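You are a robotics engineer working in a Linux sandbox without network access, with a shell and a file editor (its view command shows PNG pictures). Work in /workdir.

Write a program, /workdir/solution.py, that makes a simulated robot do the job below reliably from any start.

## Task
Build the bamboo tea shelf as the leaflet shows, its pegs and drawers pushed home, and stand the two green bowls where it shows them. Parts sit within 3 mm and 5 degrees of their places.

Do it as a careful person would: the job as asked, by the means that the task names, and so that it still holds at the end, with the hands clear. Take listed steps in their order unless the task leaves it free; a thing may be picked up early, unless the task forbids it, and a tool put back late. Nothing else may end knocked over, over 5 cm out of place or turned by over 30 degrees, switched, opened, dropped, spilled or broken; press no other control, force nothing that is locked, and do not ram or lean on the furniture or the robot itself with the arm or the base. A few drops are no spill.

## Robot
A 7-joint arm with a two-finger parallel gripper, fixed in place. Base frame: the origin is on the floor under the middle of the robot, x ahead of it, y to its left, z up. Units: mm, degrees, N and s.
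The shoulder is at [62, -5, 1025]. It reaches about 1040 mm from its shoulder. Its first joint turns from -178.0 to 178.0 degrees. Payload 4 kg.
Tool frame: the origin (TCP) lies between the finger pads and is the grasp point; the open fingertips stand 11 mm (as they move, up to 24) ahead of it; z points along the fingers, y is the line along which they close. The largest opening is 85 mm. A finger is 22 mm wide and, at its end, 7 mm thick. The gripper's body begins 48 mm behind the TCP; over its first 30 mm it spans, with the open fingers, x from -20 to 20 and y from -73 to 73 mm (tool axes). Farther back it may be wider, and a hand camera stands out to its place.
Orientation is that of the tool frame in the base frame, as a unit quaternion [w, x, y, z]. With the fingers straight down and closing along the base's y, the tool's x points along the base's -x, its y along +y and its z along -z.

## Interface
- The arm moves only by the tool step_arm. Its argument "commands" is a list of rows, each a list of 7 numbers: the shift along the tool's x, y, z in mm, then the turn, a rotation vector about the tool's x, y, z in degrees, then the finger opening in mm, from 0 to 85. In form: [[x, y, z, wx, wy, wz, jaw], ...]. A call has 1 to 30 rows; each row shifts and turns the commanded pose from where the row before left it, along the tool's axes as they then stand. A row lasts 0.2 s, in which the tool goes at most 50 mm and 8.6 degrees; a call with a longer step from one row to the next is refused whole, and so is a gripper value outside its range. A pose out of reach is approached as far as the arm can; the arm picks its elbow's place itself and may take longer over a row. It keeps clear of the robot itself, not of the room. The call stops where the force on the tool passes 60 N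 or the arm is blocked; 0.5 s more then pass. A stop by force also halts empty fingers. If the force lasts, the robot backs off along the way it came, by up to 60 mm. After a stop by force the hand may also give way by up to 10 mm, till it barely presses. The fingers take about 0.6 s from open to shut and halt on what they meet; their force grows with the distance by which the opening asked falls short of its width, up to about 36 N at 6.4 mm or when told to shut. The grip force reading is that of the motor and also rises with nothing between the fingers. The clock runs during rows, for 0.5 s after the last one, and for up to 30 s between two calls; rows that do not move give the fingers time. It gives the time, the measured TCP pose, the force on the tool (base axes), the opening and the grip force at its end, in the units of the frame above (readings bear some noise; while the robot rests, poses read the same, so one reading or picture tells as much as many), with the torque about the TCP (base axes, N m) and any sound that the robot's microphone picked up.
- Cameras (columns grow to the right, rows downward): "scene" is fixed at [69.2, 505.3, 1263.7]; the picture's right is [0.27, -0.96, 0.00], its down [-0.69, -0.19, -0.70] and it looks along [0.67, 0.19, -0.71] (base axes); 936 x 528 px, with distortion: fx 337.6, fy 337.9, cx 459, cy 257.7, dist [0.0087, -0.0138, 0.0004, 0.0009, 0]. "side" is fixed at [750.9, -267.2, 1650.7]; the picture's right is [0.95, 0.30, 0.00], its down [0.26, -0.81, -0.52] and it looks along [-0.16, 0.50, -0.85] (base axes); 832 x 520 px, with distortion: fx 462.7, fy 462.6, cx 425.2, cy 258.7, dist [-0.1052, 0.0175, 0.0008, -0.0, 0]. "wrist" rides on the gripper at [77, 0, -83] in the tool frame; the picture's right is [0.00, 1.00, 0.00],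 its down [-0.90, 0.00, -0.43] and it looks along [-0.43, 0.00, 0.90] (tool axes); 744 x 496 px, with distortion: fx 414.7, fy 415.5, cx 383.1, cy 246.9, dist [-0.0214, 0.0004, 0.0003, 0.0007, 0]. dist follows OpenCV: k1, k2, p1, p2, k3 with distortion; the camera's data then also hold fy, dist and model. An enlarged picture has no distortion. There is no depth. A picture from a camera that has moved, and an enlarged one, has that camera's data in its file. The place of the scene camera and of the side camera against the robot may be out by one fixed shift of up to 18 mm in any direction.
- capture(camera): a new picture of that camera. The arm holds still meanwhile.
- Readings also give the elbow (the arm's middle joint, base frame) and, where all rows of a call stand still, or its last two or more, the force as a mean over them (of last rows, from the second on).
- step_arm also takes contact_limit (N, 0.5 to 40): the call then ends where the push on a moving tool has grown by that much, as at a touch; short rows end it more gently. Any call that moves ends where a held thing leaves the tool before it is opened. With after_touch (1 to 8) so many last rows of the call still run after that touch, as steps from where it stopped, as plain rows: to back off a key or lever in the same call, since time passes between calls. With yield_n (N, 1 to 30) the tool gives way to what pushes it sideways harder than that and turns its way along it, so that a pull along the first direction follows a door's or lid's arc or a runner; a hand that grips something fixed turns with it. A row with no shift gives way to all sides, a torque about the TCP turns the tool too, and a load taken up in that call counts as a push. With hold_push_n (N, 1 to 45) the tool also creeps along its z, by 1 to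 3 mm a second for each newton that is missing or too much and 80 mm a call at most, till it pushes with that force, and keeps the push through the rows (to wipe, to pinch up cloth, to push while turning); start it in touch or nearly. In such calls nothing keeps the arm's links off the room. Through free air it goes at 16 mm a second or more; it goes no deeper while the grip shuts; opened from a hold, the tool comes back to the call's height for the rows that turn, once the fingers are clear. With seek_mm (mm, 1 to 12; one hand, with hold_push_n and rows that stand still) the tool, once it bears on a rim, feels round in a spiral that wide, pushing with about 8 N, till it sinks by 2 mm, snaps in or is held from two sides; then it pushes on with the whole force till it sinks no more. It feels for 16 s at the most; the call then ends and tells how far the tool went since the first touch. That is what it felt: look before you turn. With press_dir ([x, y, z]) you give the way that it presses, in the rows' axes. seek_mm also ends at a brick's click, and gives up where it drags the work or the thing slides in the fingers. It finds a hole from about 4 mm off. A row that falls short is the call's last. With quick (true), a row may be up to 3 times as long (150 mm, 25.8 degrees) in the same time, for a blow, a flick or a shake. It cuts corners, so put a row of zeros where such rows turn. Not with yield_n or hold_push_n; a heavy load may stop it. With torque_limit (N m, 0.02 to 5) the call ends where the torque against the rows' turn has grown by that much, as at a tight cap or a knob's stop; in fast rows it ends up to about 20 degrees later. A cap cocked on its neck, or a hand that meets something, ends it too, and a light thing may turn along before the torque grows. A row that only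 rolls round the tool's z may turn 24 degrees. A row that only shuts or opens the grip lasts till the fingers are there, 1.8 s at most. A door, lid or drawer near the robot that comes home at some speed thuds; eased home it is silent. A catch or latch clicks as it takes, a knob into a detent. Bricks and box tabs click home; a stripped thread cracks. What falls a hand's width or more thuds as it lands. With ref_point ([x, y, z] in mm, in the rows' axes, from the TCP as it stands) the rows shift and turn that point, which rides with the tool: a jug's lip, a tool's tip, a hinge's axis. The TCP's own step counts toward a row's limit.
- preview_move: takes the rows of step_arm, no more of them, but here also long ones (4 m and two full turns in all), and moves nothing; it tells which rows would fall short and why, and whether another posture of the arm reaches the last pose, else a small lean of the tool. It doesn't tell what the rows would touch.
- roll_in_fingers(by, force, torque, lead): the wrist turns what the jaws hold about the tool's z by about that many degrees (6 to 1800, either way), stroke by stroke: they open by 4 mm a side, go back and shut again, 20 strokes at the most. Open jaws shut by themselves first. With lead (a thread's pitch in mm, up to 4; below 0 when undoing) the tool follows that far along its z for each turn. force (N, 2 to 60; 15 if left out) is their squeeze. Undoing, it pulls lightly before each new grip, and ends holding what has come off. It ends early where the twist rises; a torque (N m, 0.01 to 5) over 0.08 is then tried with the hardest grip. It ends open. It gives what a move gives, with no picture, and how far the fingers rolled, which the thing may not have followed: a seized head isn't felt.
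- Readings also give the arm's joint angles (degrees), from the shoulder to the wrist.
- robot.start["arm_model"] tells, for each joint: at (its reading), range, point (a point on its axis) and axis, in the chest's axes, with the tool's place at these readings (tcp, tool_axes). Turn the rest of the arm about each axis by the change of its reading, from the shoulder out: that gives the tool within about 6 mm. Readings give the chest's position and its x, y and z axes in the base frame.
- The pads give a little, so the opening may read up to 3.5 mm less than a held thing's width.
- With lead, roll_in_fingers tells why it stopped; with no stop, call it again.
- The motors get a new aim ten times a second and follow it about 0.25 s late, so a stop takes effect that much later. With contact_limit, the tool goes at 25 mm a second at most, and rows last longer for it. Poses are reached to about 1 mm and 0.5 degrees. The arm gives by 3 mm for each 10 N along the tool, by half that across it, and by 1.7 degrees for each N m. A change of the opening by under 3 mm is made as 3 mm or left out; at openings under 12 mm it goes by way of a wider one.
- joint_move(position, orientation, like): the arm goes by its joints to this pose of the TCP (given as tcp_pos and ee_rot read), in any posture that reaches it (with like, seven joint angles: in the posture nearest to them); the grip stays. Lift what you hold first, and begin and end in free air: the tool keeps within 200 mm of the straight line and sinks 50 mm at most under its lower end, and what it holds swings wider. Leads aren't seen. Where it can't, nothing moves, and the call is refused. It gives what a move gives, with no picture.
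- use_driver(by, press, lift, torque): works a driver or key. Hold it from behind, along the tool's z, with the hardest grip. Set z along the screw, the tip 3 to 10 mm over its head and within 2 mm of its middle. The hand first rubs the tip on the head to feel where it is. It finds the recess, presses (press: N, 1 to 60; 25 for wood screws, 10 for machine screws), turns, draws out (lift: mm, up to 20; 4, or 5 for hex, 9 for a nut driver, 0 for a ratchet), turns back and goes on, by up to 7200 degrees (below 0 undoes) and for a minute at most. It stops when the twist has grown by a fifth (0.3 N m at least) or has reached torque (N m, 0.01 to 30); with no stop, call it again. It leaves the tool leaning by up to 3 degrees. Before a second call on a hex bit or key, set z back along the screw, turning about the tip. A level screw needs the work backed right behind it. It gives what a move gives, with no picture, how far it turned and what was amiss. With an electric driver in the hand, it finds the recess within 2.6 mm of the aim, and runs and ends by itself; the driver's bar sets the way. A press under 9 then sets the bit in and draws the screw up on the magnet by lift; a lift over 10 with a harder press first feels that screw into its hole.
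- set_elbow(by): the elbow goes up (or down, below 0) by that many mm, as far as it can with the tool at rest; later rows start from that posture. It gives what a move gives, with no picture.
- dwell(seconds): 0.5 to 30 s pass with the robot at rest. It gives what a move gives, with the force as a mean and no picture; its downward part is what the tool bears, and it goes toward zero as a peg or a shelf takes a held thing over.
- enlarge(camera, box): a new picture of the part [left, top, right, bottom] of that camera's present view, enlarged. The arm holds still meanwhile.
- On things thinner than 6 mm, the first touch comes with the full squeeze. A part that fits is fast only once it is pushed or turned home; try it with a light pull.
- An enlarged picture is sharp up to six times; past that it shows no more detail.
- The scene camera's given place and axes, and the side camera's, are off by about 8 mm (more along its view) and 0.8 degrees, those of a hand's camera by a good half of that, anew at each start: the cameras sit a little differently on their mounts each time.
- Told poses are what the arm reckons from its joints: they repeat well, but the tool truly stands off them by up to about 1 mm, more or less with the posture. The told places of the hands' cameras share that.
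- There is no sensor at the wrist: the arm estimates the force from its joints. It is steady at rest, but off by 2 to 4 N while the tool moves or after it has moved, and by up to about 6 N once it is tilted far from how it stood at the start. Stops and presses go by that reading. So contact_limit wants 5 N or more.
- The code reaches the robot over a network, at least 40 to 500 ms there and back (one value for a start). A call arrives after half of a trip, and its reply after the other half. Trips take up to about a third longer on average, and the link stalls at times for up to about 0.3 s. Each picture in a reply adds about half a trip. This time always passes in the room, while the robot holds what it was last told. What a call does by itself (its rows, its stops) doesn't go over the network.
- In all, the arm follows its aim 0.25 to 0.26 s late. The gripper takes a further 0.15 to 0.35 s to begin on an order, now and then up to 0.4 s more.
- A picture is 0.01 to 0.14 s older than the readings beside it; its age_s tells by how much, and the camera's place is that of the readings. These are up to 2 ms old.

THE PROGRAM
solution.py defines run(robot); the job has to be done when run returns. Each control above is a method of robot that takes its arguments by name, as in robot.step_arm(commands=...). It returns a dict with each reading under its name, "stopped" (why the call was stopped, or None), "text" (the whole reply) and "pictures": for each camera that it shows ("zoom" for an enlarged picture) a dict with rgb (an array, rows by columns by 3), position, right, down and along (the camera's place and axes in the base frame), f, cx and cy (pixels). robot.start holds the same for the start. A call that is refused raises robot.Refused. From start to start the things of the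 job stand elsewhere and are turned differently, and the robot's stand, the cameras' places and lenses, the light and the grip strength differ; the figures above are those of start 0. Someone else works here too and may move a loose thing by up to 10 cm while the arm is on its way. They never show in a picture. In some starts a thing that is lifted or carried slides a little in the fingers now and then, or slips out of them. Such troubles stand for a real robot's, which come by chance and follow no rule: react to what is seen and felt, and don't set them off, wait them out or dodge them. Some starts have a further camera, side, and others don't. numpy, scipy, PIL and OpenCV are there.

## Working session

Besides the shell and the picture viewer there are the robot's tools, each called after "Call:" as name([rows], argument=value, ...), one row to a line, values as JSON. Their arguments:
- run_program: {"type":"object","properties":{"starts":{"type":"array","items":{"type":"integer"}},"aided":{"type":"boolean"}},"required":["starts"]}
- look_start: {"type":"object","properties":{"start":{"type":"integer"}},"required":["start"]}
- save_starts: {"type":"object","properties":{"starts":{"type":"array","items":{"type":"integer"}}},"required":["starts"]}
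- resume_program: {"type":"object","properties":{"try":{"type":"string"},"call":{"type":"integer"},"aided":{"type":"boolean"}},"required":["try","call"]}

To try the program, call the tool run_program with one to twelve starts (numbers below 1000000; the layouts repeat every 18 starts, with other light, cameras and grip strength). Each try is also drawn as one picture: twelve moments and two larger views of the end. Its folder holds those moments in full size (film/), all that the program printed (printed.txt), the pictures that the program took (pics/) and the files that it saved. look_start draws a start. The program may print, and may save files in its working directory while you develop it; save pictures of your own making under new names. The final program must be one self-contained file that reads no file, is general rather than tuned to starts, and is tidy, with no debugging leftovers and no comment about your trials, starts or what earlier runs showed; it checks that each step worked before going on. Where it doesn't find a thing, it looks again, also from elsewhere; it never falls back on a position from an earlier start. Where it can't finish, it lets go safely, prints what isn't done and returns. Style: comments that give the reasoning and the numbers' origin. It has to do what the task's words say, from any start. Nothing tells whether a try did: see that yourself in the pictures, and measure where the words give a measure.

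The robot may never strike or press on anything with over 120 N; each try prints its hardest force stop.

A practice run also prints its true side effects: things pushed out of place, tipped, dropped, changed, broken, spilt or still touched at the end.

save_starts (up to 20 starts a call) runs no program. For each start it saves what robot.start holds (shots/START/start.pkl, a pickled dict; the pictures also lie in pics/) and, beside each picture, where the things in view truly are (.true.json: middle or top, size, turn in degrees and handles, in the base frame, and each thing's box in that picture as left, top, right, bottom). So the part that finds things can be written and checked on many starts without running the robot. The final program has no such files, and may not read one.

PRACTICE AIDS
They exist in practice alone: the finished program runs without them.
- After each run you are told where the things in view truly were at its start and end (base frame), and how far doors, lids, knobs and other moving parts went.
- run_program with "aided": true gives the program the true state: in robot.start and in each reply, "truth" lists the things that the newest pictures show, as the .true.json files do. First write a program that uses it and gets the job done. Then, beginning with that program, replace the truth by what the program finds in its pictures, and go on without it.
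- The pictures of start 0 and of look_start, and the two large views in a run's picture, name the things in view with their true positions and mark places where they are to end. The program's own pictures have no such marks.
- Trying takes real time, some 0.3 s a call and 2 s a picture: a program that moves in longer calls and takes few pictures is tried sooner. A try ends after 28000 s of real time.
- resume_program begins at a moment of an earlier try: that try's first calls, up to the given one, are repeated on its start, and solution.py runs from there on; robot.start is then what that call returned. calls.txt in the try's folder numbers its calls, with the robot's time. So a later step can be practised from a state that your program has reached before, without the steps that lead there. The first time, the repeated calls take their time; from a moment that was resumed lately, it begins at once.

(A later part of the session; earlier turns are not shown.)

```bash
cd /workdir && cat src/50_arm.py src/60_job.py
```

```text
# ------------------------------------------------------------------ the arm

class Trouble(Exception):
    """A step did not work out; the caller looks again and retries, or gives up."""


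class OutOfReach(Trouble):
    """The hand cannot get to a pose; it still stands in free air."""


class Kinematics:
    """The arm's geometry, as the robot tells it, to judge what is in reach and in which posture."""

    def __init__(self, start):
        model = start["arm_model"]
        chest = pose(np.array(start["chest axes"]).T, start["chest position"])
        self.rest = np.array(model["at"])
        self.limits = np.array(model["range"])
        self.points = apply(chest, model["point"])
        self.axes = unit(np.array(model["axis"]) @ chest[:3, :3].T)
        self.tool = chest @ pose(Rotation.from_matrix(np.array(model["tool_axes"]).T).as_matrix(), model["tcp"])
        self.shoulder = self.points[1]
        self.hand = np.linalg.norm(self.tool[:3, 3] - self.points[5])
        bent = np.zeros((2, 7))
        bent[:, 3] = self.limits[3, ::-1]
        self.folded, self.stretched = np.linalg.norm(self.forward(bent)[1][:, 5] - self.shoulder, axis=1)

    def forward(self, joints):
        """Tool poses, and the joints' points and axes, for rows of joint angles."""
        joints = np.atleast_2d(joints)
        T = np.tile(np.eye(4), (len(joints), 1, 1))
        points, axes = [], []
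        for point, axis, angle in zip(self.points, self.axes, np.radians(joints - self.rest).T):
            points.append(T[:, :3, :3] @ point + T[:, :3, 3])
            axes.append(T[:, :3, :3] @ axis)
            K = np.cross(np.eye(3), axis)
            link = np.tile(np.eye(4), (len(joints), 1, 1))
            link[:, :3, :3] += np.sin(angle)[:, None, None] * K + (1 - np.cos(angle))[:, None, None] * (K @ K)
            link[:, :3, 3] = point - link[:, :3, :3] @ point
            T = T @ link
        return T @ self.tool, np.stack(points, 1), np.stack(axes, 1)

    def _descend(self, q, goals, rounds):
        """Damped least squares; the spare joint holds the elbow up and the joints off their ends."""
        low, high = self.limits.T
        for _ in range(rounds):
            T, points, axes = self.forward(q)
            twist = Rotation.from_matrix(goals[:, :3, :3] @ T[:, :3, :3].transpose(0, 2, 1)).as_rotvec()
            miss = np.c_[(goals[:, :3, 3] - T[:, :3, 3]) / 300, twist]
            J = np.concatenate([np.cross(axes, T[:, None, :3, 3] - points) / 300, axes], 2).transpose(0, 2, 1)
            room = np.minimum(q - low, high - q)
            wish = np.radians(0.3 * np.clip(22 - room, 0, None) * np.sign(low + high - 2 * q))
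            wish[:, 2] -= 0.03 * np.radians(q[:, 2])
            rest = miss - np.einsum("nij,nj->ni", J, wish)
            gain = np.linalg.solve(J @ J.transpose(0, 2, 1) + 0.002 * np.eye(6), rest[..., None])[..., 0]
            step = np.degrees(wish + np.einsum("nij,ni->nj", J, gain))
            step *= 20 / np.maximum(np.abs(step).max(1, keepdims=True), 20)
            q = np.clip(q + step, low, high)
        return q, np.linalg.norm(miss, axis=1) < 0.012

    def strain(self, q, reached):
        """0 for an easy posture, more near a joint's end or with the elbow low, infinite if unfit."""
        low, high = self.limits.T
        room = np.minimum(q - low, high - q)
        room[:, 3] = np.minimum(q[:, 3] - low[3] - 8, 2 * (high[3] - q[:, 3]))
        elbow = self.forward(q)[1][:, 3, 2] - self.shoulder[2]
        cost = np.sum((np.clip(25 - room, 0, None) / 15) ** 2, 1) + (q[:, 2] / 60) ** 2 + np.clip(150 - elbow, 0, None) / 200
        # The mast stands behind the shoulder, so the upper arm must not lean far back.
        cost += (np.clip(-q[:, 1], 0, None) / 8) ** 2
        sound = reached & (room.min(1) > 2) & (elbow > 10) & (np.abs(q[:, 2]) < 85) & (q[:, 1] > -14)
        return np.where(sound, cost, np.inf)

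    def guess(self, tools):
        """A quick stand-in for the strain of many tool poses, from where they put the wrist."""
        wrist = tools[:, :3, 3] - self.hand * tools[:, :3, 2] - self.shoulder
        span = np.linalg.norm(wrist, axis=1)
        room = np.minimum(span - self.folded, self.stretched - span)
        # The last joint ends where the camera is on the robot's side of the hand.
        inward = np.abs(wrap(heading(tools[:, :3, 0].T) - heading(-wrist.T)))
        cost = (np.clip(70 - room, 0, None) / 45) ** 2 + (np.clip(40 - inward, 0, None) / 35) ** 2
        return np.where(room > 15, cost, np.inf)

    def rise(self, T, level):
        """Tool poses from T up to a level. Near full stretch the hand has to come closer as it rises."""
        wrist = backed(T, self.hand)[:3, 3] - self.shoulder
        span, poses = max(self.stretched - 30, np.linalg.norm(wrist)), []
        for height in np.linspace(0, max(0, level - T[2, 3]), 3)[1:]:
            over = np.linalg.norm(wrist[:2]) - np.sqrt(max(span ** 2 - (wrist[2] + height) ** 2, 0))
            poses.append(shift(*(-max(over, 0) * unit(wrist[:2])), height) @ T)
        return poses

    def solve(self, goals):
        """The easiest posture for each tool pose, and its strain."""
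        goals = np.asarray(goals).reshape(-1, 4, 4)
        azimuth = heading((goals[:, :3, 3] - 300 * goals[:, :3, 2] - self.shoulder).T)
        roll = wrap(heading(goals[:, :3, 0].T) - azimuth)
        seeds = []
        for swivel, wrist, extra in ((0, 55, 0), (0, -20, 0), (40, 55, 0), (-40, 55, 0), (0, 55, 360)):
            seed = np.tile([0.0, 35, swivel, 90, 0, wrist, 0], (len(goals), 1))
            seed[:, 0], seed[:, 6] = azimuth + 0.5 * swivel, np.clip(roll - extra * np.sign(roll), -170, 170)
            seeds.append(seed)
        q, reached = self._descend(np.vstack(seeds), np.tile(goals, (len(seeds), 1, 1)), 40)
        cost = self.strain(q, reached).reshape(len(seeds), -1)
        best, each = cost.argmin(0), np.arange(len(goals))
        return q.reshape(len(seeds), -1, 7)[best, each], cost[best, each]

    def follow(self, q, goals):
        """The postures that grow out of q for nearby tool poses, and their strain."""
        q, reached = self._descend(np.array(q, float).reshape(-1, 7), np.asarray(goals).reshape(-1, 4, 4), 20)
        return q, self.strain(q, reached)


class Arm:
    """Moves and readings. The rows of step_arm count from the commanded pose, so that is kept here."""

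    def __init__(self, robot):
        self.robot, self.kinematics, self.lens = robot, Kinematics(robot.start), Lens()
        self._read(robot.start)
        self.aim, self.trust, self.jaw = self.tool.copy(), 1, 85.0

    def _read(self, reply):
        w, x, y, z = reply["ee_rot"]
        self.tool = pose(Rotation.from_quat([x, y, z, w]).as_matrix(), reply["tcp_pos"])
        self.force = np.array(reply["contact_force"])
        self.gap, self.joints = reply["finger_gap"], np.array(reply["joint angles"])
        self.stopped, self.text = reply["stopped"], reply["text"]

    def _rows(self, path, step, twist):
        rows, here = [], self.aim
        for goal in path:
            way, spin = goal[:3, 3] - here[:3, 3], rotvec(inv(here) @ goal)
            n = int(max(np.ceil(np.linalg.norm(way) / step - 1e-6), np.ceil(np.linalg.norm(spin) / twist - 1e-6)))
            for _ in range(n):
                row = np.r_[here[:3, :3].T @ way / n, spin / n]
                rows.append([float(v) for v in row] + [float(self.jaw)])
                here = here @ small_pose(row)
        return rows

    def move(self, *path, step=30.0, twist=7.0, rest=0, **options):
        """Go straight through the poses. True if it got there, False after a touch or a stop."""
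        rows = self._rows(path, step, twist) + [[0.0] * 6 + [float(self.jaw)]] * rest
        for first in range(0, len(rows), 30):
            line = [self.aim]
            for row in rows[first:first + 30]:
                line.append(line[-1] @ small_pose(np.array(row[:6])))
            self._read(self.robot.step_arm(commands=rows[first:first + 30], **options))
            if self.stopped:
                self._after_stop(line)
                if "left the tool" in self.stopped:
                    raise Trouble("the part left the fingers")
                return False
            self.aim = line[-1]
            # A pose is reached to 1 mm and 0.5 degrees, and the arm gives 3 mm for each 10 N, which it may
            # read 4 N low; more is a shortfall.
            off, askew = distance(self.aim, self.tool)
            load = np.linalg.norm(self.force)
            if off > 2.5 + 0.6 * load or askew > 1.5 + 0.2 * load:
                self.aim, self.trust = self.tool.copy(), 1
                return False
        return True

    def _after_stop(self, line):
        """After a touch the command lies on the rows' line where the tool got to; else at the tool."""
        here, self.aim, nearest = self.tool[:3, 3], self.tool.copy(), 3.0
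        for a, b in zip(line, line[1:]) if "row's line" in self.stopped else ():
            way = b[:3, 3] - a[:3, 3]
            at = a[:3, 3] + way * np.clip((here - a[:3, 3]) @ way / max(way @ way, 1e-9), 0, 1)
            if np.linalg.norm(at - here) < nearest:
                self.aim, nearest = pose(a[:3, :3], at), np.linalg.norm(at - here)
        if nearest == 3.0:
            self.trust = 1

    def glide(self, *path, **options):
        """A move through free air, which has to arrive."""
        arrived = self.move(*path, **options)
        if not arrived and not self.stopped and distance(self.tool, path[-1])[0] < 10:
            # The command was not quite where it was thought to be; by now that is set right.
            arrived = self.move(path[-1], step=5, rest=1)
        if not arrived:
            raise Trouble("the arm did not get where it should: " + (self.stopped or "out of reach"))
        # The tool scatters about its command, so the mean of the misses tells where the command is.
        self.trust = min(self.trust + 1, 8)
        self.aim = self.aim @ small_pose(difference(self.aim, self.tool) / self.trust)

    def fingers(self, opening):
        self.jaw = float(np.clip(opening, 0, 85))
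        self._read(self.robot.step_arm(commands=[[0.0] * 6 + [self.jaw]]))

    def reaches(self, *path):
        """Whether the robot itself expects to get through the poses from where it stands."""
        rows = self._rows(path, 1000, 90)
        return not rows or "fall short" not in self.robot.preview_move(commands=rows[:30])["text"]

    def swing(self, goal, joints):
        """Go by the joints to a pose, in the given posture."""
        x, y, z, w = (float(v) for v in Rotation.from_matrix(goal[:3, :3]).as_quat())
        try:
            self._read(self.robot.joint_move(position=[float(v) for v in goal[:3, 3]], orientation=[w, x, y, z],
                                             like=[float(v) for v in joints]))
        except self.robot.Refused as refusal:
            raise OutOfReach(f"the arm found no way: {refusal}") from None
        arrived = not self.stopped and distance(goal, self.tool)[0] < 4
        self.aim, self.trust = (goal if arrived else self.tool).copy(), 1
        if not arrived:
            raise Trouble("the arm did not get where it should: " + (self.stopped or "out of reach"))

    def look(self, box=None):
        """A picture from the hand, or an enlarged part of it."""
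        if box is None:
            picture = self.robot.capture(camera="wrist")["pictures"]["wrist"]
        else:
            picture = self.robot.enlarge(camera="wrist", box=[int(v) for v in box])["pictures"]["zoom"]
        view = View(picture, self.lens, gap=self.gap)
        # The camera's axes are told to more places than the tool's, so the tool is reckoned from them.
        view.tool = view.told @ inv(CAMERA_IN_TOOL)
        return view

    def close_up(self, view, shape, T):
        """The picture itself for a large part; for a peg, its surroundings three times enlarged."""
        if shape.radius > 30:
            return view
        half = np.array([view.width, view.height]) / 6
        middle = np.clip(view.project(apply(T, shape.middle)), half, 5 * half - 1)
        return self.look(np.r_[middle - half, middle + half])


# ------------------------------------------------------------------ the bench

DOWN = np.diag([-1.0, 1, -1, 1])   # fingers down, closing along y, the camera on the -x side


class Thing:
    def __init__(self, kind, T):
        self.kind, self.pose, self.shape = kind, T, SHAPES[kind]
        self.place = None      # its place in the shelf's axes, once it is built in
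        self.lost = False      # it is not where `pose` says

    @property
    def middle(self):
        return apply(self.pose, self.shape.middle)


@functools.lru_cache(None)
def part_points(kind):
    return skin(SHAPES[kind].pieces, 5)


class Bench:
    """What is on the table, and the moves and looks that every step needs."""

    def __init__(self, robot):
        self.arm = Arm(robot)
        self.things, self.table = [], None
        self.held, self.grip, self.in_hand = None, None, None
        self.failed = []       # poses of the tool at which something went wrong

    def others(self, *leave_out):
        """What may hide a thing from the camera."""
        return [(t.shape, t.pose, -0.2 if t.place is not None or t.kind in FIXTURES else 1.0) for t in self.things
                if t not in leave_out and t is not self.held and not t.lost]

    def clearance(self, points, leave_out=(), most=30.0):
        """The least distance, up to `most`, between points and the table or the things on it."""
        least = most if self.table is None else min(most, points[:, 2].min() - self.table)
        lo, hi = points.min(0), points.max(0)
        for thing in self.things:
            middle = thing.middle
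            if least < 0 or thing in leave_out or thing is self.held or thing.lost or (
                    np.linalg.norm(middle - middle.clip(lo, hi)) > thing.shape.radius + least):
                continue
            local = apply(inv(thing.pose), points)
            local = local[((local > thing.shape.lo - least) & (local < thing.shape.hi + least)).all(1)]
            if len(local):
                least = min(least, thing.shape.gap(local).min())
        return least

    def room(self, tool, gap, *leave_out):
        """The clearance of the hand at a pose, with the fingers that far open."""
        return self.clearance(apply(tool, hand_points(int(round(gap)))), leave_out)

    def in_sight(self, tool, gap, points, *leave_out):
        """The share of some points that the hand's camera would see; it takes in 81 by 59 degrees."""
        camera = tool @ CAMERA_IN_TOOL
        local = apply(inv(camera), points)
        seen = (np.abs(local[:, :2]) < local[:, 2:] * (0.85, 0.57)).all(1)
        hand = [(finger_shape(gap), tool, 0)] + ([(self.held.shape, tool @ self.in_hand, 0)] if self.held else [])
        for shape, T, _ in self.others(*leave_out) + hand:
            seen &= ~shape.blocks(apply(inv(T), points), apply(inv(T), camera[:3, 3]))
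        return seen.mean()

    def awkward(self, tools):
        """A quick cost of tool poses: their lean, their reach, and whether one like them has failed before."""
        leaning = np.degrees(np.arccos(np.clip(-tools[:, 2, 2], -1, 1)))
        cost = np.where(leaning < 66, (leaning / 40) ** 2 + self.arm.kinematics.guess(tools), np.inf)
        for T in self.failed:
            cost += 1.5 * (np.linalg.norm(tools[:, :3, 3] - T[:3, 3], axis=1) < 40) * (
                np.einsum("nij,ij->n", tools[:, :3, :3], T[:3, :3]) > 2.9)
        return cost

    def tight(self, tool, stations, *leave_out):
        """What little room and a strained posture add to that, at a pose and the (pose, opening) round it."""
        kinematics, room = self.arm.kinematics, 4.0
        for T, gap in stations:
            room = min(room, self.room(T, gap, *leave_out))
            if room < 0.7:
                return np.inf
        joints, strain = kinematics.solve([tool])
        if np.isfinite(strain[0]):
            strain = kinematics.follow([joints[0]] * len(stations), [T for T, _ in stations])[1]
        return max(0, strain.max() - kinematics.guess(tool[None])[0]) + (4 - room) / 6

    def _route(self, goal, joints):
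        """The lowest way to a pose that clears everything: up, round as the joints would go, down."""
        arm, kinematics = self.arm, self.arm.kinematics
        load = hand_points(int(round(arm.gap)))
        if self.held:
            load = np.vstack([load, apply(self.in_hand, part_points(self.held.kind))])
        start = arm.aim
        far = distance(start, goal)[0] > 140
        snug = min(25.0, *(self.clearance(apply(T, load)) - 2 for T in (start, goal)))
        for level in min(start[2, 3], goal[2, 3]) + np.r_[-500, 0:400:20]:
            up, down = kinematics.rise(start, level), kinematics.rise(goal, level)[::-1]
            q = kinematics.follow([arm.joints, joints], [up[-1], down[0]])[0]
            count = int(np.clip(np.abs(q[1] - q[0]).max() / 5, 2, 22))
            way = list(kinematics.forward(np.linspace(q[0], q[1], count + 1))[0][1:-1]) if far or count > 6 else []
            points = [apply(T, load) for T in blend([up[-1]] + way + [down[0]], 20)]
            # A loose thing may have been moved since it was seen; those are up to 55 mm high.
            low = far and self.table is not None and min(p[:, 2].min() for p in points) < self.table + 70
            if not low and all(self.clearance(p) >= (25 if far else snug) for p in points):
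                return up, way, down + [goal], q[1]
        raise OutOfReach("no free way for the hand")

    def travel(self, goal, then=()):
        """Go through free air to a pose, in a posture that also reaches the poses `then`."""
        arm, kinematics = self.arm, self.arm.kinematics
        joints, strain = kinematics.solve([goal])
        if not np.isfinite(strain[0]):
            raise OutOfReach("a pose is out of reach")
        up, way, down, over = self._route(goal, joints[0])
        path = up + way + down
        if not arm.reaches(*path, *then):
            # Going by the joints, the tool may stray and sink by 50 mm, so that is done higher up.
            level = max(up[-1][2, 3], down[0][2, 3]) + 70
            path = kinematics.rise(goal, level)[::-1] + [goal]
            if not arm.move(*kinematics.rise(arm.aim, level), step=40) and arm.stopped:
                raise Trouble("the arm did not get where it should: " + arm.stopped)
            arm.swing(path[0], kinematics.follow(over, path[0])[0][0])
            if not arm.reaches(*path, *then):
                raise OutOfReach("a pose is out of reach")
        arm.glide(*path, step=40, twist=8, rest=1)

    def open_to(self, tool):
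        """Whether the hand, with what it holds, can stand at a pose to take a picture."""
        if self.held and self.clearance(apply(tool @ self.in_hand, part_points(self.held.kind))) < 15:
            return False
        return self.room(tool, self.arm.gap) > 15 and self.arm.kinematics.solve([tool])[1][0] < 3

    def looks(self, tools, count, look=None):
        """Pictures from the first `count` of some tool poses that the hand can get to."""
        views = []
        for tool in tools:
            if len(views) < count and self.open_to(tool):
                with contextlib.suppress(OutOfReach):
                    self.travel(tool)
                    views.append((look or self.arm.look)())
        return views


# ------------------------------------------------------------------ choosing a grip

Plan = collections.namedtuple("Plan", "cost grip start goal")
FROM_ABOVE = [shift(z=40), SAME]


class Planner:
    """Finds grips that work at both ends of a part's way, if need be by way of places to set it down."""

    def __init__(self, bench, thing):
        self.bench, self.thing, self.kinematics = bench, thing, bench.arm.kinematics

    def _rough(self, poses, approach):
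        """A lower bound of the cost of each grip at each pose of the part."""
        tools = np.array([g.tool for g in grips(self.thing.kind)])
        tools = ((approach[-1] @ np.array(poses))[None] @ tools[:, None]).reshape(-1, 4, 4)
        cost = self.bench.awkward(tools)
        # A part that slides in sideways wants the camera ahead of the fingers, where it sees the opening.
        way = unit(approach[-1][:2, 3] - approach[-2][:2, 3])
        if np.linalg.norm(approach[-1][:2, 3] - approach[-2][:2, 3]) > 1:
            cost += 2.5 * (1 - unit(tools[:, :2, 0]) @ way)
        return cost.reshape(-1, len(poses))

    def _exact(self, grip, end, approach):
        """What tight room and a strained posture add, with the part coming to `end` by the shifts `approach`."""
        tools = [a @ end @ grip.tool for a in approach]
        stations = [(t, grip.width) for t in tools] + [(backed(tools[-1], way), grip.opening) for way in (0, 30, 80)]
        cost = self.bench.tight(tools[-1], stations, self.thing)
        # The camera should see the part there.
        points = apply(approach[-1] @ end, part_points(self.thing.kind)[::7])
        return cost + 2 * (np.isfinite(cost) and self.bench.in_sight(tools[-1], grip.width, points, self.thing) < 0.05)

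    def _direct(self, starts, goals, approach, most=10):
        """Plans from each of the starts to one of the goals, the easiest first; few are worked out in full."""
        options = grips(self.thing.kind)
        ends = [(poses, self._rough(poses, way), way, set()) for poses, way in ((starts, FROM_ABOVE), (goals, approach))]
        own = np.array([g.cost for g in options], float)
        for _ in range(1500):
            total = own + ends[0][1].min(1) + ends[1][1].min(1)
            g = total.argmin()
            if total[g] > most:
                return
            if not options[g].fits:
                own[g] = np.inf
                continue
            best = [cost[g].argmin() for _, cost, _, _ in ends]
            for (poses, cost, way, done), i in sorted(zip(ends, best), key=lambda end: len(end[0][0])):
                if (g, i) not in done:
                    done.add((g, i))
                    # The bonus ends the search once a plan is nearly as good as any can be.
                    cost[g, i] += self._exact(options[g], poses[i], way) - 0.15
                    break
            else:
                yield Plan(total[g], options[g], starts[best[0]], goals[best[1]])
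                ends[0][1][:, best[0]] = np.inf

    def _twins(self, T):
        return [T @ twin for twin in TWINS.get(self.thing.kind, [SAME])]

    def stages(self, rest):
        """The poses in which the part could be set down, lying that way, clear of other things."""
        bench, shape, poses = self.bench, self.thing.shape, []
        lying = rest @ shift(*-shape.middle)
        lying = raised(lying, -apply(lying, shape.corners)[:, 2].min())
        for mat in bench.things:
            for (x, y), yaw in itertools.product(SPOTS.get(mat.kind, ()), range(0, 360, 30)):
                T = mat.pose @ shift(x, y, 8) @ turn(EZ, yaw) @ lying
                if bench.clearance(apply(raised(T, 13), part_points(self.thing.kind)), (self.thing, mat)) > 20:
                    poses.append(T)
        return poses

    def _via(self, goals, approach, stops):
        if not stops:
            return next(self._direct(self._twins(self.thing.pose), goals, approach), None)
        for rest in STAGE_RESTS.get(self.thing.kind, [SAME]):
            stages = self.stages(rest)
            for last in itertools.islice(self._direct(stages, goals, approach), 6) if stages else ():
                first = self._via(self._twins(last.start), FROM_ABOVE, stops - 1)
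                if first:
                    return first._replace(cost=first.cost + last.cost + 1)

    def plan(self, goal, approach):
        """The next leg of the part's way, and whether it is the last."""
        goals, approach = self._twins(goal), [goal @ a @ inv(goal) for a in approach]
        direct = self._via(goals, approach, 0)
        # A grip that costs more than this is so awkward that two easy ones may be better.
        staged = None if direct and direct.cost < 3 else self._via(goals, approach, 1)
        if direct and not (staged and staged.cost < direct.cost):
            return direct, True
        return staged or self._via(goals, approach, 2) or self._into_the_open(), False

    def _into_the_open(self):
        """Any grip at all that gets a hemmed-in part to a free spot, lying as it does."""
        stages = self.stages(pose(self.thing.pose[:3, :3]))
        return next(self._direct(self._twins(self.thing.pose), stages, FROM_ABOVE, 20), None) if stages else None
```

```bash
cd /workdir && cat src/70_survey.py src/90_main.py
```

```text
# ------------------------------------------------------------------ finding the things

def from_above(x, y, z, azimuth=None):
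    """The tool's pose with the camera at a point, looking straight down, the fingers on the robot's side."""
    facing = turn(EZ, (heading((x, y)) if azimuth is None else azimuth) - 90) @ turn(EX, 180)
    return shift(x, y, z) @ facing @ inv(CAMERA_IN_TOOL)


def overviews(stations):
    """From this height a picture takes in 800 mm of the table, and the hand passes over the leaflet."""
    return [from_above(*apply(turn(EZ, azimuth), (radius, 0, 1190))) for azimuth, radius in stations]


def aimed(frame, point, yaw, tilt, way):
    """The tool turned and tilted against a frame, with a point `way` ahead of the fingers and in clear view."""
    return shift(*apply(frame, point)) @ turn(EZ, heading(frame[:3, 1]) + yaw) @ turn(EY, tilt) @ DOWN @ shift(44, 0, -way)


class Scout(Bench):
    """Finds the things and keeps track of them."""

    def __init__(self, robot):
        super().__init__(robot)
        self.plinth = None
        self.sway = 0          # how far the upper frame leans along the shelf

    def survey(self):
        lens = self.arm.lens
        views = self._find_plinth()
        views += self.sweep()
        lens.balance(views)
        self._fit_plinth(best_views(views, self.plinth.middle, 6), 15)
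        self.table = self.plinth.pose[2, 3]
        self._find_leaflet(views)
        # Close pictures of the plinth with the hand turned several ways tell where the camera sits on the hand,
        # and the far ones how it is turned. The hand is kept 45 mm higher, since the parts are not known yet.
        self.table += 45
        close = self.looks([aimed(self.plinth.pose, (0, 0, 20), yaw, tilt, 155) for yaw, tilt in (
            (90, 0), (180, 25), (270, 0), (180, -5), (90, 30), (270, 25), (135, 10), (225, 10))], 5)
        if self._fit_plinth(views + close, 10) < 0.6:
            raise Trouble("the plinth is not where it seemed to be")
        self.table = self.plinth.pose[2, 3]
        for leaflet in self.things[1:]:
            near = best_views(views, leaflet.pose[:3, 3], 4)
            leaflet.pose = fit(SHAPES["drawing"], leaflet.pose, near, [5, 5, 5, 1, 1, 2], self.others(leaflet))[0]
        for kind, count in LOOSE.items():
            for _ in range(count):
                T, share = find(kind, [SAME], views[-14:], self.others(), *self._whole_table())
                self.things.append(Thing(kind, self.plinth.pose if T is None else T))
                self.things[-1].lost = share < 0.5
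        self.search()
        self._find_mats(views)

    def sweep(self, extra=0):
        """Pictures of the table up to 70 degrees to both sides of the plinth, near and far."""
        middle = heading(self.plinth.middle)
        stations = ((15, 420), (48, 420), (47, 560), (38, 700), (13, 700), (-13, 700), (-38, 700), (-47, 560), (-48, 420), (-15, 420))
        return self.looks(overviews([(middle + a * (1 + extra), r - 60 * extra) for a, r in stations]), len(stations))

    def _whole_table(self):
        middle = self.plinth.middle[:2]
        return np.r_[np.maximum(middle - 620, (-150, -1000)), self.table], np.r_[np.minimum(middle + 620, 1050), self.table + 18]

    def _fit_plinth(self, views, reach):
        self.plinth.pose, share, _ = fit(self.plinth.shape, self.plinth.pose, views, [10, 10, 10, 0.1, 0.1, 3],
                                         self.others(self.plinth), reach, self.arm.lens)
        return share

    def _find_plinth(self):
        """Look further and further to the sides until the plinth shows; neither the table's height nor the
        camera's mounting is known yet, so both are fitted along with each guess."""
        lens, shape, views = self.arm.lens, SHAPES["plinth"], []
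        for azimuths in ((-40, -15, 15, 40), (65, 28, 0, -28, -65), (-90, -115, 90, 115)):
            views += self.looks(overviews([(a, 540) for a in azimuths]), 5)
            lens.balance(views)
            fits = []
            for T in guesses("plinth", [SAME], views, [], (-300, -850, 600), (950, 850, 900), 12)[:6]:
                for turned in (T, T @ turn(EZ, 180)):
                    near = best_views(views, T[:3, 3], 4)
                    found, share, count = fit(shape, turned, near, [20, 20, 20, 0.1, 0.1, 5], [], 25, lens)
                    fits.append((share * count / (count + 40), found, lens.fix))
                    lens.fix = SAME
            score, T, fix = max(fits, key=lambda f: f[0], default=(0, None, None))
            if score > 0.5:
                self.plinth, lens.fix = Thing("plinth", T), fix
                self.plinth.place = SAME
                self.things = [self.plinth]
                return views
        raise Trouble("the plinth was not found")

    def _find_leaflet(self, views):
        lo, hi = self._whole_table()
        T, share = find("drawing", [SAME], views, self.others(), lo + (0, 0, 10), hi + (0, 0, 5), 5.0)
        if share > 0.45:
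            self.things.append(Thing("leaflet", T))

    def _find_mats(self, views):
        """The grey boards have no colour to find them by, but each is square with the parts packed on it."""
        for kind, part, places in (("rack", "tall upright", [shift(x, 10) for x in (-92, -46)]),
                                   ("mat", "long board", [shift(-92, 0) @ turn(EZ, 90)])):
            fits = []
            for thing, place, yaw in itertools.product(self.things, places, (0, 180)):
                if thing.kind == part and not thing.lost:
                    T = shift(*thing.middle[:2], self.table) @ turn(EZ, heading(thing.pose[:3, 0]) + yaw) @ inv(place)
                    fits.append(fit(SHAPES[kind], T, best_views(views, T[:3, 3], 4), [8, 8, 0.1, 0.1, 0.1, 3], self.others(), 8))
            T, share, _ = max(fits, key=lambda f: f[1], default=(None, 0, 0))
            if share > 0.45:
                self.things.append(Thing(kind, T))

    def around(self, point):
        """Four pictures from above, round a point."""
        x, y = point[:2] * np.clip(np.linalg.norm(point[:2]), 430, 720) / np.linalg.norm(point[:2])
        spots = [apply(turn(EZ, heading(point) + a), (75, 0, 0)) + (x, y, 0) for a in (45, 135, 225, 315, 0, 90, 180, 270)]
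        self.arm.jaw = 85.0
        return self.looks([from_above(a, b, self.table + height) for height in (340, 440) for a, b, _ in spots], 4)

    def search_round(self, point):
        """Find lost parts near a point: a moved thing goes 100 mm at most, a dropped one rolls about as far."""
        views = self.around(point)
        self.check_loose(views, point, 250)
        lo, hi = np.r_[point[:2] - 190, self.table], np.r_[point[:2] + 190, self.table]
        for thing in self.things:
            if not thing.lost:
                continue
            best = None, 0.5
            # It lies on the table or a grey board, or else on the shelf. A wrong way up fits about half
            # the edges and the right way three quarters or more.
            for tilt, (low, high) in itertools.product([SAME] + TILTS, ((0, 25), (25, 165))):
                rests = [tilt @ rest for rest in RESTS.get(thing.kind, [SAME])]
                if best[1] < 0.72:
                    best = max(best, find(thing.kind, rests, views, self.others(), lo + low * EZ, hi + high * EZ), key=lambda f: f[1])
            if best[0] is not None:
                thing.pose, thing.lost = best[0], False

    def search(self):
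        """Look for the lost parts round where they were; then over the whole table, and closely at what may be them."""
        for thing in self.things:
            if thing.lost:
                self.search_round(thing.middle)
        for extra in (0, 0.5):
            views = self.sweep(extra) if any(t.lost for t in self.things) else []
            self.check_loose(views, self.plinth.middle, 2000)
            for thing in self.things:
                if thing.lost:
                    T, _ = find(thing.kind, RESTS.get(thing.kind, [SAME]), views, self.others(), *self._whole_table())
                    if T is not None:
                        self.search_round(apply(T, thing.shape.middle))

    def refit(self, thing, views, reach=6.0):
        """Fit a loose part anew. False if the pictures should show it there and do not."""
        def fitted(height):
            return fit(thing.shape, raised(thing.pose, height), views, spread, self.others(thing), reach)

        spread = [5, 5, 3] + [200 / thing.shape.radius] * 3
        T, share, count = fitted(0)
        if share < 0.7 and count >= 20:
            # From above, a wrong height still fits half the edges.
            T, share, count = max([(T, share, count)] + [f for f in map(fitted, (-16, -8, 8, 16)) if f[1] > share + 0.15],
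                                  key=lambda f: f[1])
        if share >= 0.5 and count >= 20:
            thing.pose = T
        return share >= 0.5 or count < 20

    def check_loose(self, views, point, radius):
        """Fit the loose parts round a point anew. False if one of them is gone."""
        near = [t for t in self.things if t.kind in LOOSE and t.place is None and not t.lost and t is not self.held
                and np.linalg.norm((t.middle - point)[:2]) < radius]
        for thing in near if views else ():
            thing.lost = not self.refit(thing, best_views(views, thing.middle, 4))
        return not any(t.lost for t in near)

    def built(self):
        return [t for t in self.things if t.place is not None]

    def site(self, step):
        """Where a step's part belongs, as the shelf stands now."""
        return self.plinth.pose @ leaning(step.kind, step.place, self.sway)

    def fit_built(self, parts, views, spread, reach, sway):
        """Fit built parts as one body; gives the shelf's pose as they have it, and the share of edges seen."""
        others = self.others(*parts)
        if self.held:
            others += [(self.held.shape, view.tool @ self.in_hand, 1.0) for view in views]
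        shape = Shape.union([(t.shape, leaning(t.kind, t.place, sway)) for t in parts])
        T, share, count = fit(shape, self.plinth.pose, views, spread, others, reach)
        return (T, share) if count >= 20 else (self.plinth.pose, 1.0)

    def move_shelf(self, T, sway):
        """The shelf can only slide and turn on the table, and sway."""
        back, now = np.linalg.inv(self.plinth.pose), shift(*T[:2, 3], self.table) @ turn(EZ, heading(T[:3, 0]))
        for t in self.built():
            t.pose = now @ leaning(t.kind, t.place, sway) @ inv(leaning(t.kind, t.place, self.sway)) @ back @ t.pose
        self.sway = sway

    def _fit_frame(self, views, reach):
        """The shelf's pose, the share of its edges that was seen, and its sway."""
        frame = [t for t in self.built() if t.kind not in ("peg", "drawer", "bowl")]

        def fitted(sway, way=0.7):
            return *self.fit_built(frame, views, [way, way, 0.5, 0.05, 0.05, way / 3], max(way, 2), sway), sway

        # A few edges fit in many ways, so the shelf counts as swayed or moved only if that fits clearly better.
        best = first = fitted(self.sway)
        if any(t.kind == "short board" for t in frame) and (first[1] < 0.7 or self.sway):
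            best = max(map(fitted, range(-10, 11, 2)), key=lambda f: f[1] + 0.05 * (f[2] == 0) + 0.03 * (f[2] == self.sway))
        if best[1] < 0.8 and reach > 2:
            moved = max((fitted(sway, reach) for sway in {0, best[2]}), key=lambda f: f[1])
            if moved[1] > max(first[1] + 0.12, best[1] + 0.03):
                return moved
        return best

    def fit_shelf(self, views, reach):
        T, share, sway = self._fit_frame(views, reach)
        if share < 0.45:
            raise Trouble("the shelf does not show where it stood")
        self.move_shelf(T, sway)

    def register(self, views, reach):
        """Fit the shelf to pictures from unlike postures. In each the arm is up to 1 mm off in its own way,
        so the shelf is put at the mean and each picture's camera is shifted to agree with that."""
        fits = [(view, *self._fit_frame([view], reach)) for view in views]
        fits = [f for f in fits if f[2] >= 0.5]
        if not fits:
            raise Trouble("the shelf does not show where it stood")
        mean = np.mean([difference(self.plinth.pose, T) for _, T, _, _ in fits], 0)
        self.move_shelf(self.plinth.pose @ small_pose(mean), max(fits, key=lambda f: f[2])[3])
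        for view, T, _, _ in fits:
            view.told, view.tool = (self.plinth.pose @ inv(T) @ P for P in (view.told, view.tool))
        return [f[0] for f in fits]

    def find_shelf(self):
        """Look at the shelf from the front and from above, and search for it if it is not where it stood."""
        self.arm.jaw = 85.0
        top = max(apply(t.place, t.shape.corners)[:, 2].max() for t in self.built())
        views = self.looks([aimed(self.plinth.pose, (x, y, top / 2), yaw, tilt, way) for way in (210, 260) for x, y, yaw, tilt in (
            (-50, -50, 90, 0), (0, 0, 180, 25), (50, -50, 270, 0), (0, -30, 135, 15), (0, -30, 225, 15))], 3)
        for reach in (5, 14):
            with contextlib.suppress(Trouble):
                return self.register(views, reach)
        more = views + self.around(self.plinth.middle)
        here = np.r_[self.plinth.middle[:2], self.table]
        loose = [(t.shape, t.pose) for t in self.things if t.kind in FIXTURES]
        best = self.plinth.pose, 0.5, 0
        for T in guesses("plinth", [SAME], more, loose, here - (130, 130, 0), here + (130, 130, 4), 8)[:6]:
            for turned in (T, T @ turn(EZ, 180)):
                self.move_shelf(turned, 0)
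                best = max(best, self._fit_frame(more, 14), key=lambda f: f[1])
        self.move_shelf(best[0], best[2])
        return self.register(views, 5)


# ------------------------------------------------------------------ the whole job

class Job(Builder):
    """Goes through the leaflet's steps; after any trouble it gets clear, looks again and goes on from there."""

    def __init__(self, robot):
        super().__init__(robot)
        self.done = []
        self.bound_for = None  # the step that the held part was taken for

    def part_at(self, step):
        return next((t for t in self.things if t.place is step.place), None)

    def do(self, step):
        if self.part_at(step) is None:
            fresh = self.held is None
            if fresh:
                self.bound_for = None
                self.fetch(step)
            # After a trouble there is one more try with the same grip.
            self.bound_for = step if fresh else None
            self.place(step)
        self.settle(self.part_at(step), step)
        self.done.append(step)
        self.working = None

    def put_away(self):
        """Set the held part down where the present grip allows: back where it came from, or on a free spot."""
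        planner = Planner(self, self.held)
        goals = [self.source] + [T for rest in RESTS.get(self.held.kind, [SAME]) for T in planner.stages(rest)]
        tools = np.array([self.carrying(T) for T in goals])
        costs = self.awkward(tools)
        costs[0] += 3 if self.at_shelf(self.source[:3, 3]) else -1
        for i in np.argsort(costs)[:40]:
            stations = [(backed(tools[i], way), self.grip.opening) for way in (0, 40)]
            if np.isfinite(costs[i] + self.tight(tools[i], stations)):
                with contextlib.suppress(OutOfReach):
                    return self.set_down(goals[i])
        # With no such spot, it is lowered as it hangs, over where it came from, till it touches.
        hanging = self.arm.aim @ self.in_hand
        goal = shift(*(apply(self.source, self.held.shape.middle) - apply(hanging, self.held.shape.middle))) @ hanging
        lowest = min(apply(goal, self.held.shape.corners)[:, 2].min(), apply(self.carrying(goal), hand_points(85))[:, 2].min())
        self.set_down(raised(goal, self.table + 4 - lowest))

    def still_held(self):
        """Whether the part is still in the fingers; if it has swung round there, its pose is found anew."""
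        if self.arm.gap < 1.5:
            return False
        view, was, fits = self.arm.look(), self.in_hand, []
        pads = shift(z=tip_reach(self.arm.gap) - 8)
        for angle in (0, -15, 15, -30, 30, -45, 45, -60, 60, -75, 75, -90, 90):
            self.in_hand = pads @ turn(EY, angle) @ inv(pads) @ was
            fits.append(self.fit_held(view, 10, 10, 10))
        share, self.in_hand = max(fits, key=lambda f: f[0] + 0.1 * (f is fits[0]))
        if share < 0.5:
            self.in_hand, self.bound_for = was, None
        return True

    def get_clear(self, trouble):
        """Take the hand out of where it was working, and see whether it still holds its part."""
        print(f"Trouble: {trouble}.")
        arm, thing = self.arm, self.held
        if self.working is not None:
            self.failed.append(self.working)
        if thing:
            thing.pose = arm.tool @ self.in_hand
        elif arm.jaw == 0 and arm.gap > 3:
            arm.fingers(arm.gap + 12)
        # The part may leave the fingers on the way; the hand goes on all the same.
        with contextlib.suppress(Trouble):
            if self.way_out is not None:
                arm.move(shift(*self.way_out) @ arm.aim, step=4, rest=1)
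        with contextlib.suppress(Trouble):
            arm.move(*arm.kinematics.rise(arm.aim, arm.aim[2, 3] + 30), step=6, rest=3)
        self.working = self.way_out = None
        if thing and not self.still_held():
            print(f"The {thing.kind} has slipped out of the fingers.")
            thing.lost, self.held = True, None

    def inspect(self):
        """Look the shelf over: which steps want a closer look, where lost parts are, and whether a loose
        part sits at a place that is still free."""
        views = self.find_shelf()
        for step in list(self.done):
            # A part that others are built on is held by them.
            if not any(step.kind in s.base and self.part_at(s) for s in STEPS):
                left = self.way_left(self.part_at(step), step, views)
                if left is None or not -2.3 < left < 1.6:
                    self.done.remove(step)
        self.check_loose(views, self.plinth.middle, 200)
        self.adopt(views)
        self.search()
        self.adopt(views)

    def adopt(self, views):
        """A part that slipped just over its place may have dropped in."""
        for step, thing in itertools.product(STEPS, self.things):
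            if thing.kind == step.kind and thing.place is None and self.part_at(step) is None:
                away = thing.middle - apply(self.plinth.pose @ step.place, thing.shape.middle)
                if np.linalg.norm(away) < (60 if thing.lost else 5 + step.level * step.engage):
                    if self.way_left(thing, step, views) is not None:
                        thing.place, thing.lost = step.place, False

    def work(self):
        """Build till every step is done and a last look has found all at their places, or a step keeps failing."""
        setbacks, checked = collections.Counter(), True
        while max(setbacks.values(), default=0) < 10:
            step = next((s for s in STEPS if s not in self.done), None)
            try:
                if self.held and self.bound_for is not step:
                    self.put_away()
                elif not self.held and not checked:
                    before = set(self.done)
                    self.inspect()
                    setbacks.update(before - set(self.done))
                    checked = True
                elif step is None:
                    return
                else:
                    self.do(step)
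                    checked = len(self.done) < len(STEPS)
            except Trouble as trouble:
                self.get_clear(trouble)
                setbacks[step] += 1
                checked = False

    def finish(self):
        """Let go of anything held, and take the hand up and away from the shelf."""
        for _ in range(3):
            try:
                if self.held:
                    self.put_away()
                self.arm.jaw = 85.0
                self.arm.move(*self.arm.kinematics.rise(self.arm.aim, self.arm.aim[2, 3] + 60), rest=1)
                return
            except Trouble as trouble:
                self.get_clear(trouble)


def run(robot):
    job = Job(robot)
    for _ in range(3):
        try:
            job.survey()
        except Trouble as trouble:
            job.get_clear(trouble)
        else:
            job.work()
            break
    job.finish()
    missing = [step.kind for step in STEPS if step not in job.done]
    print("Not done: " + ", ".join(missing) + "." if missing else "The tea shelf is built and the bowls stand on it.")
```

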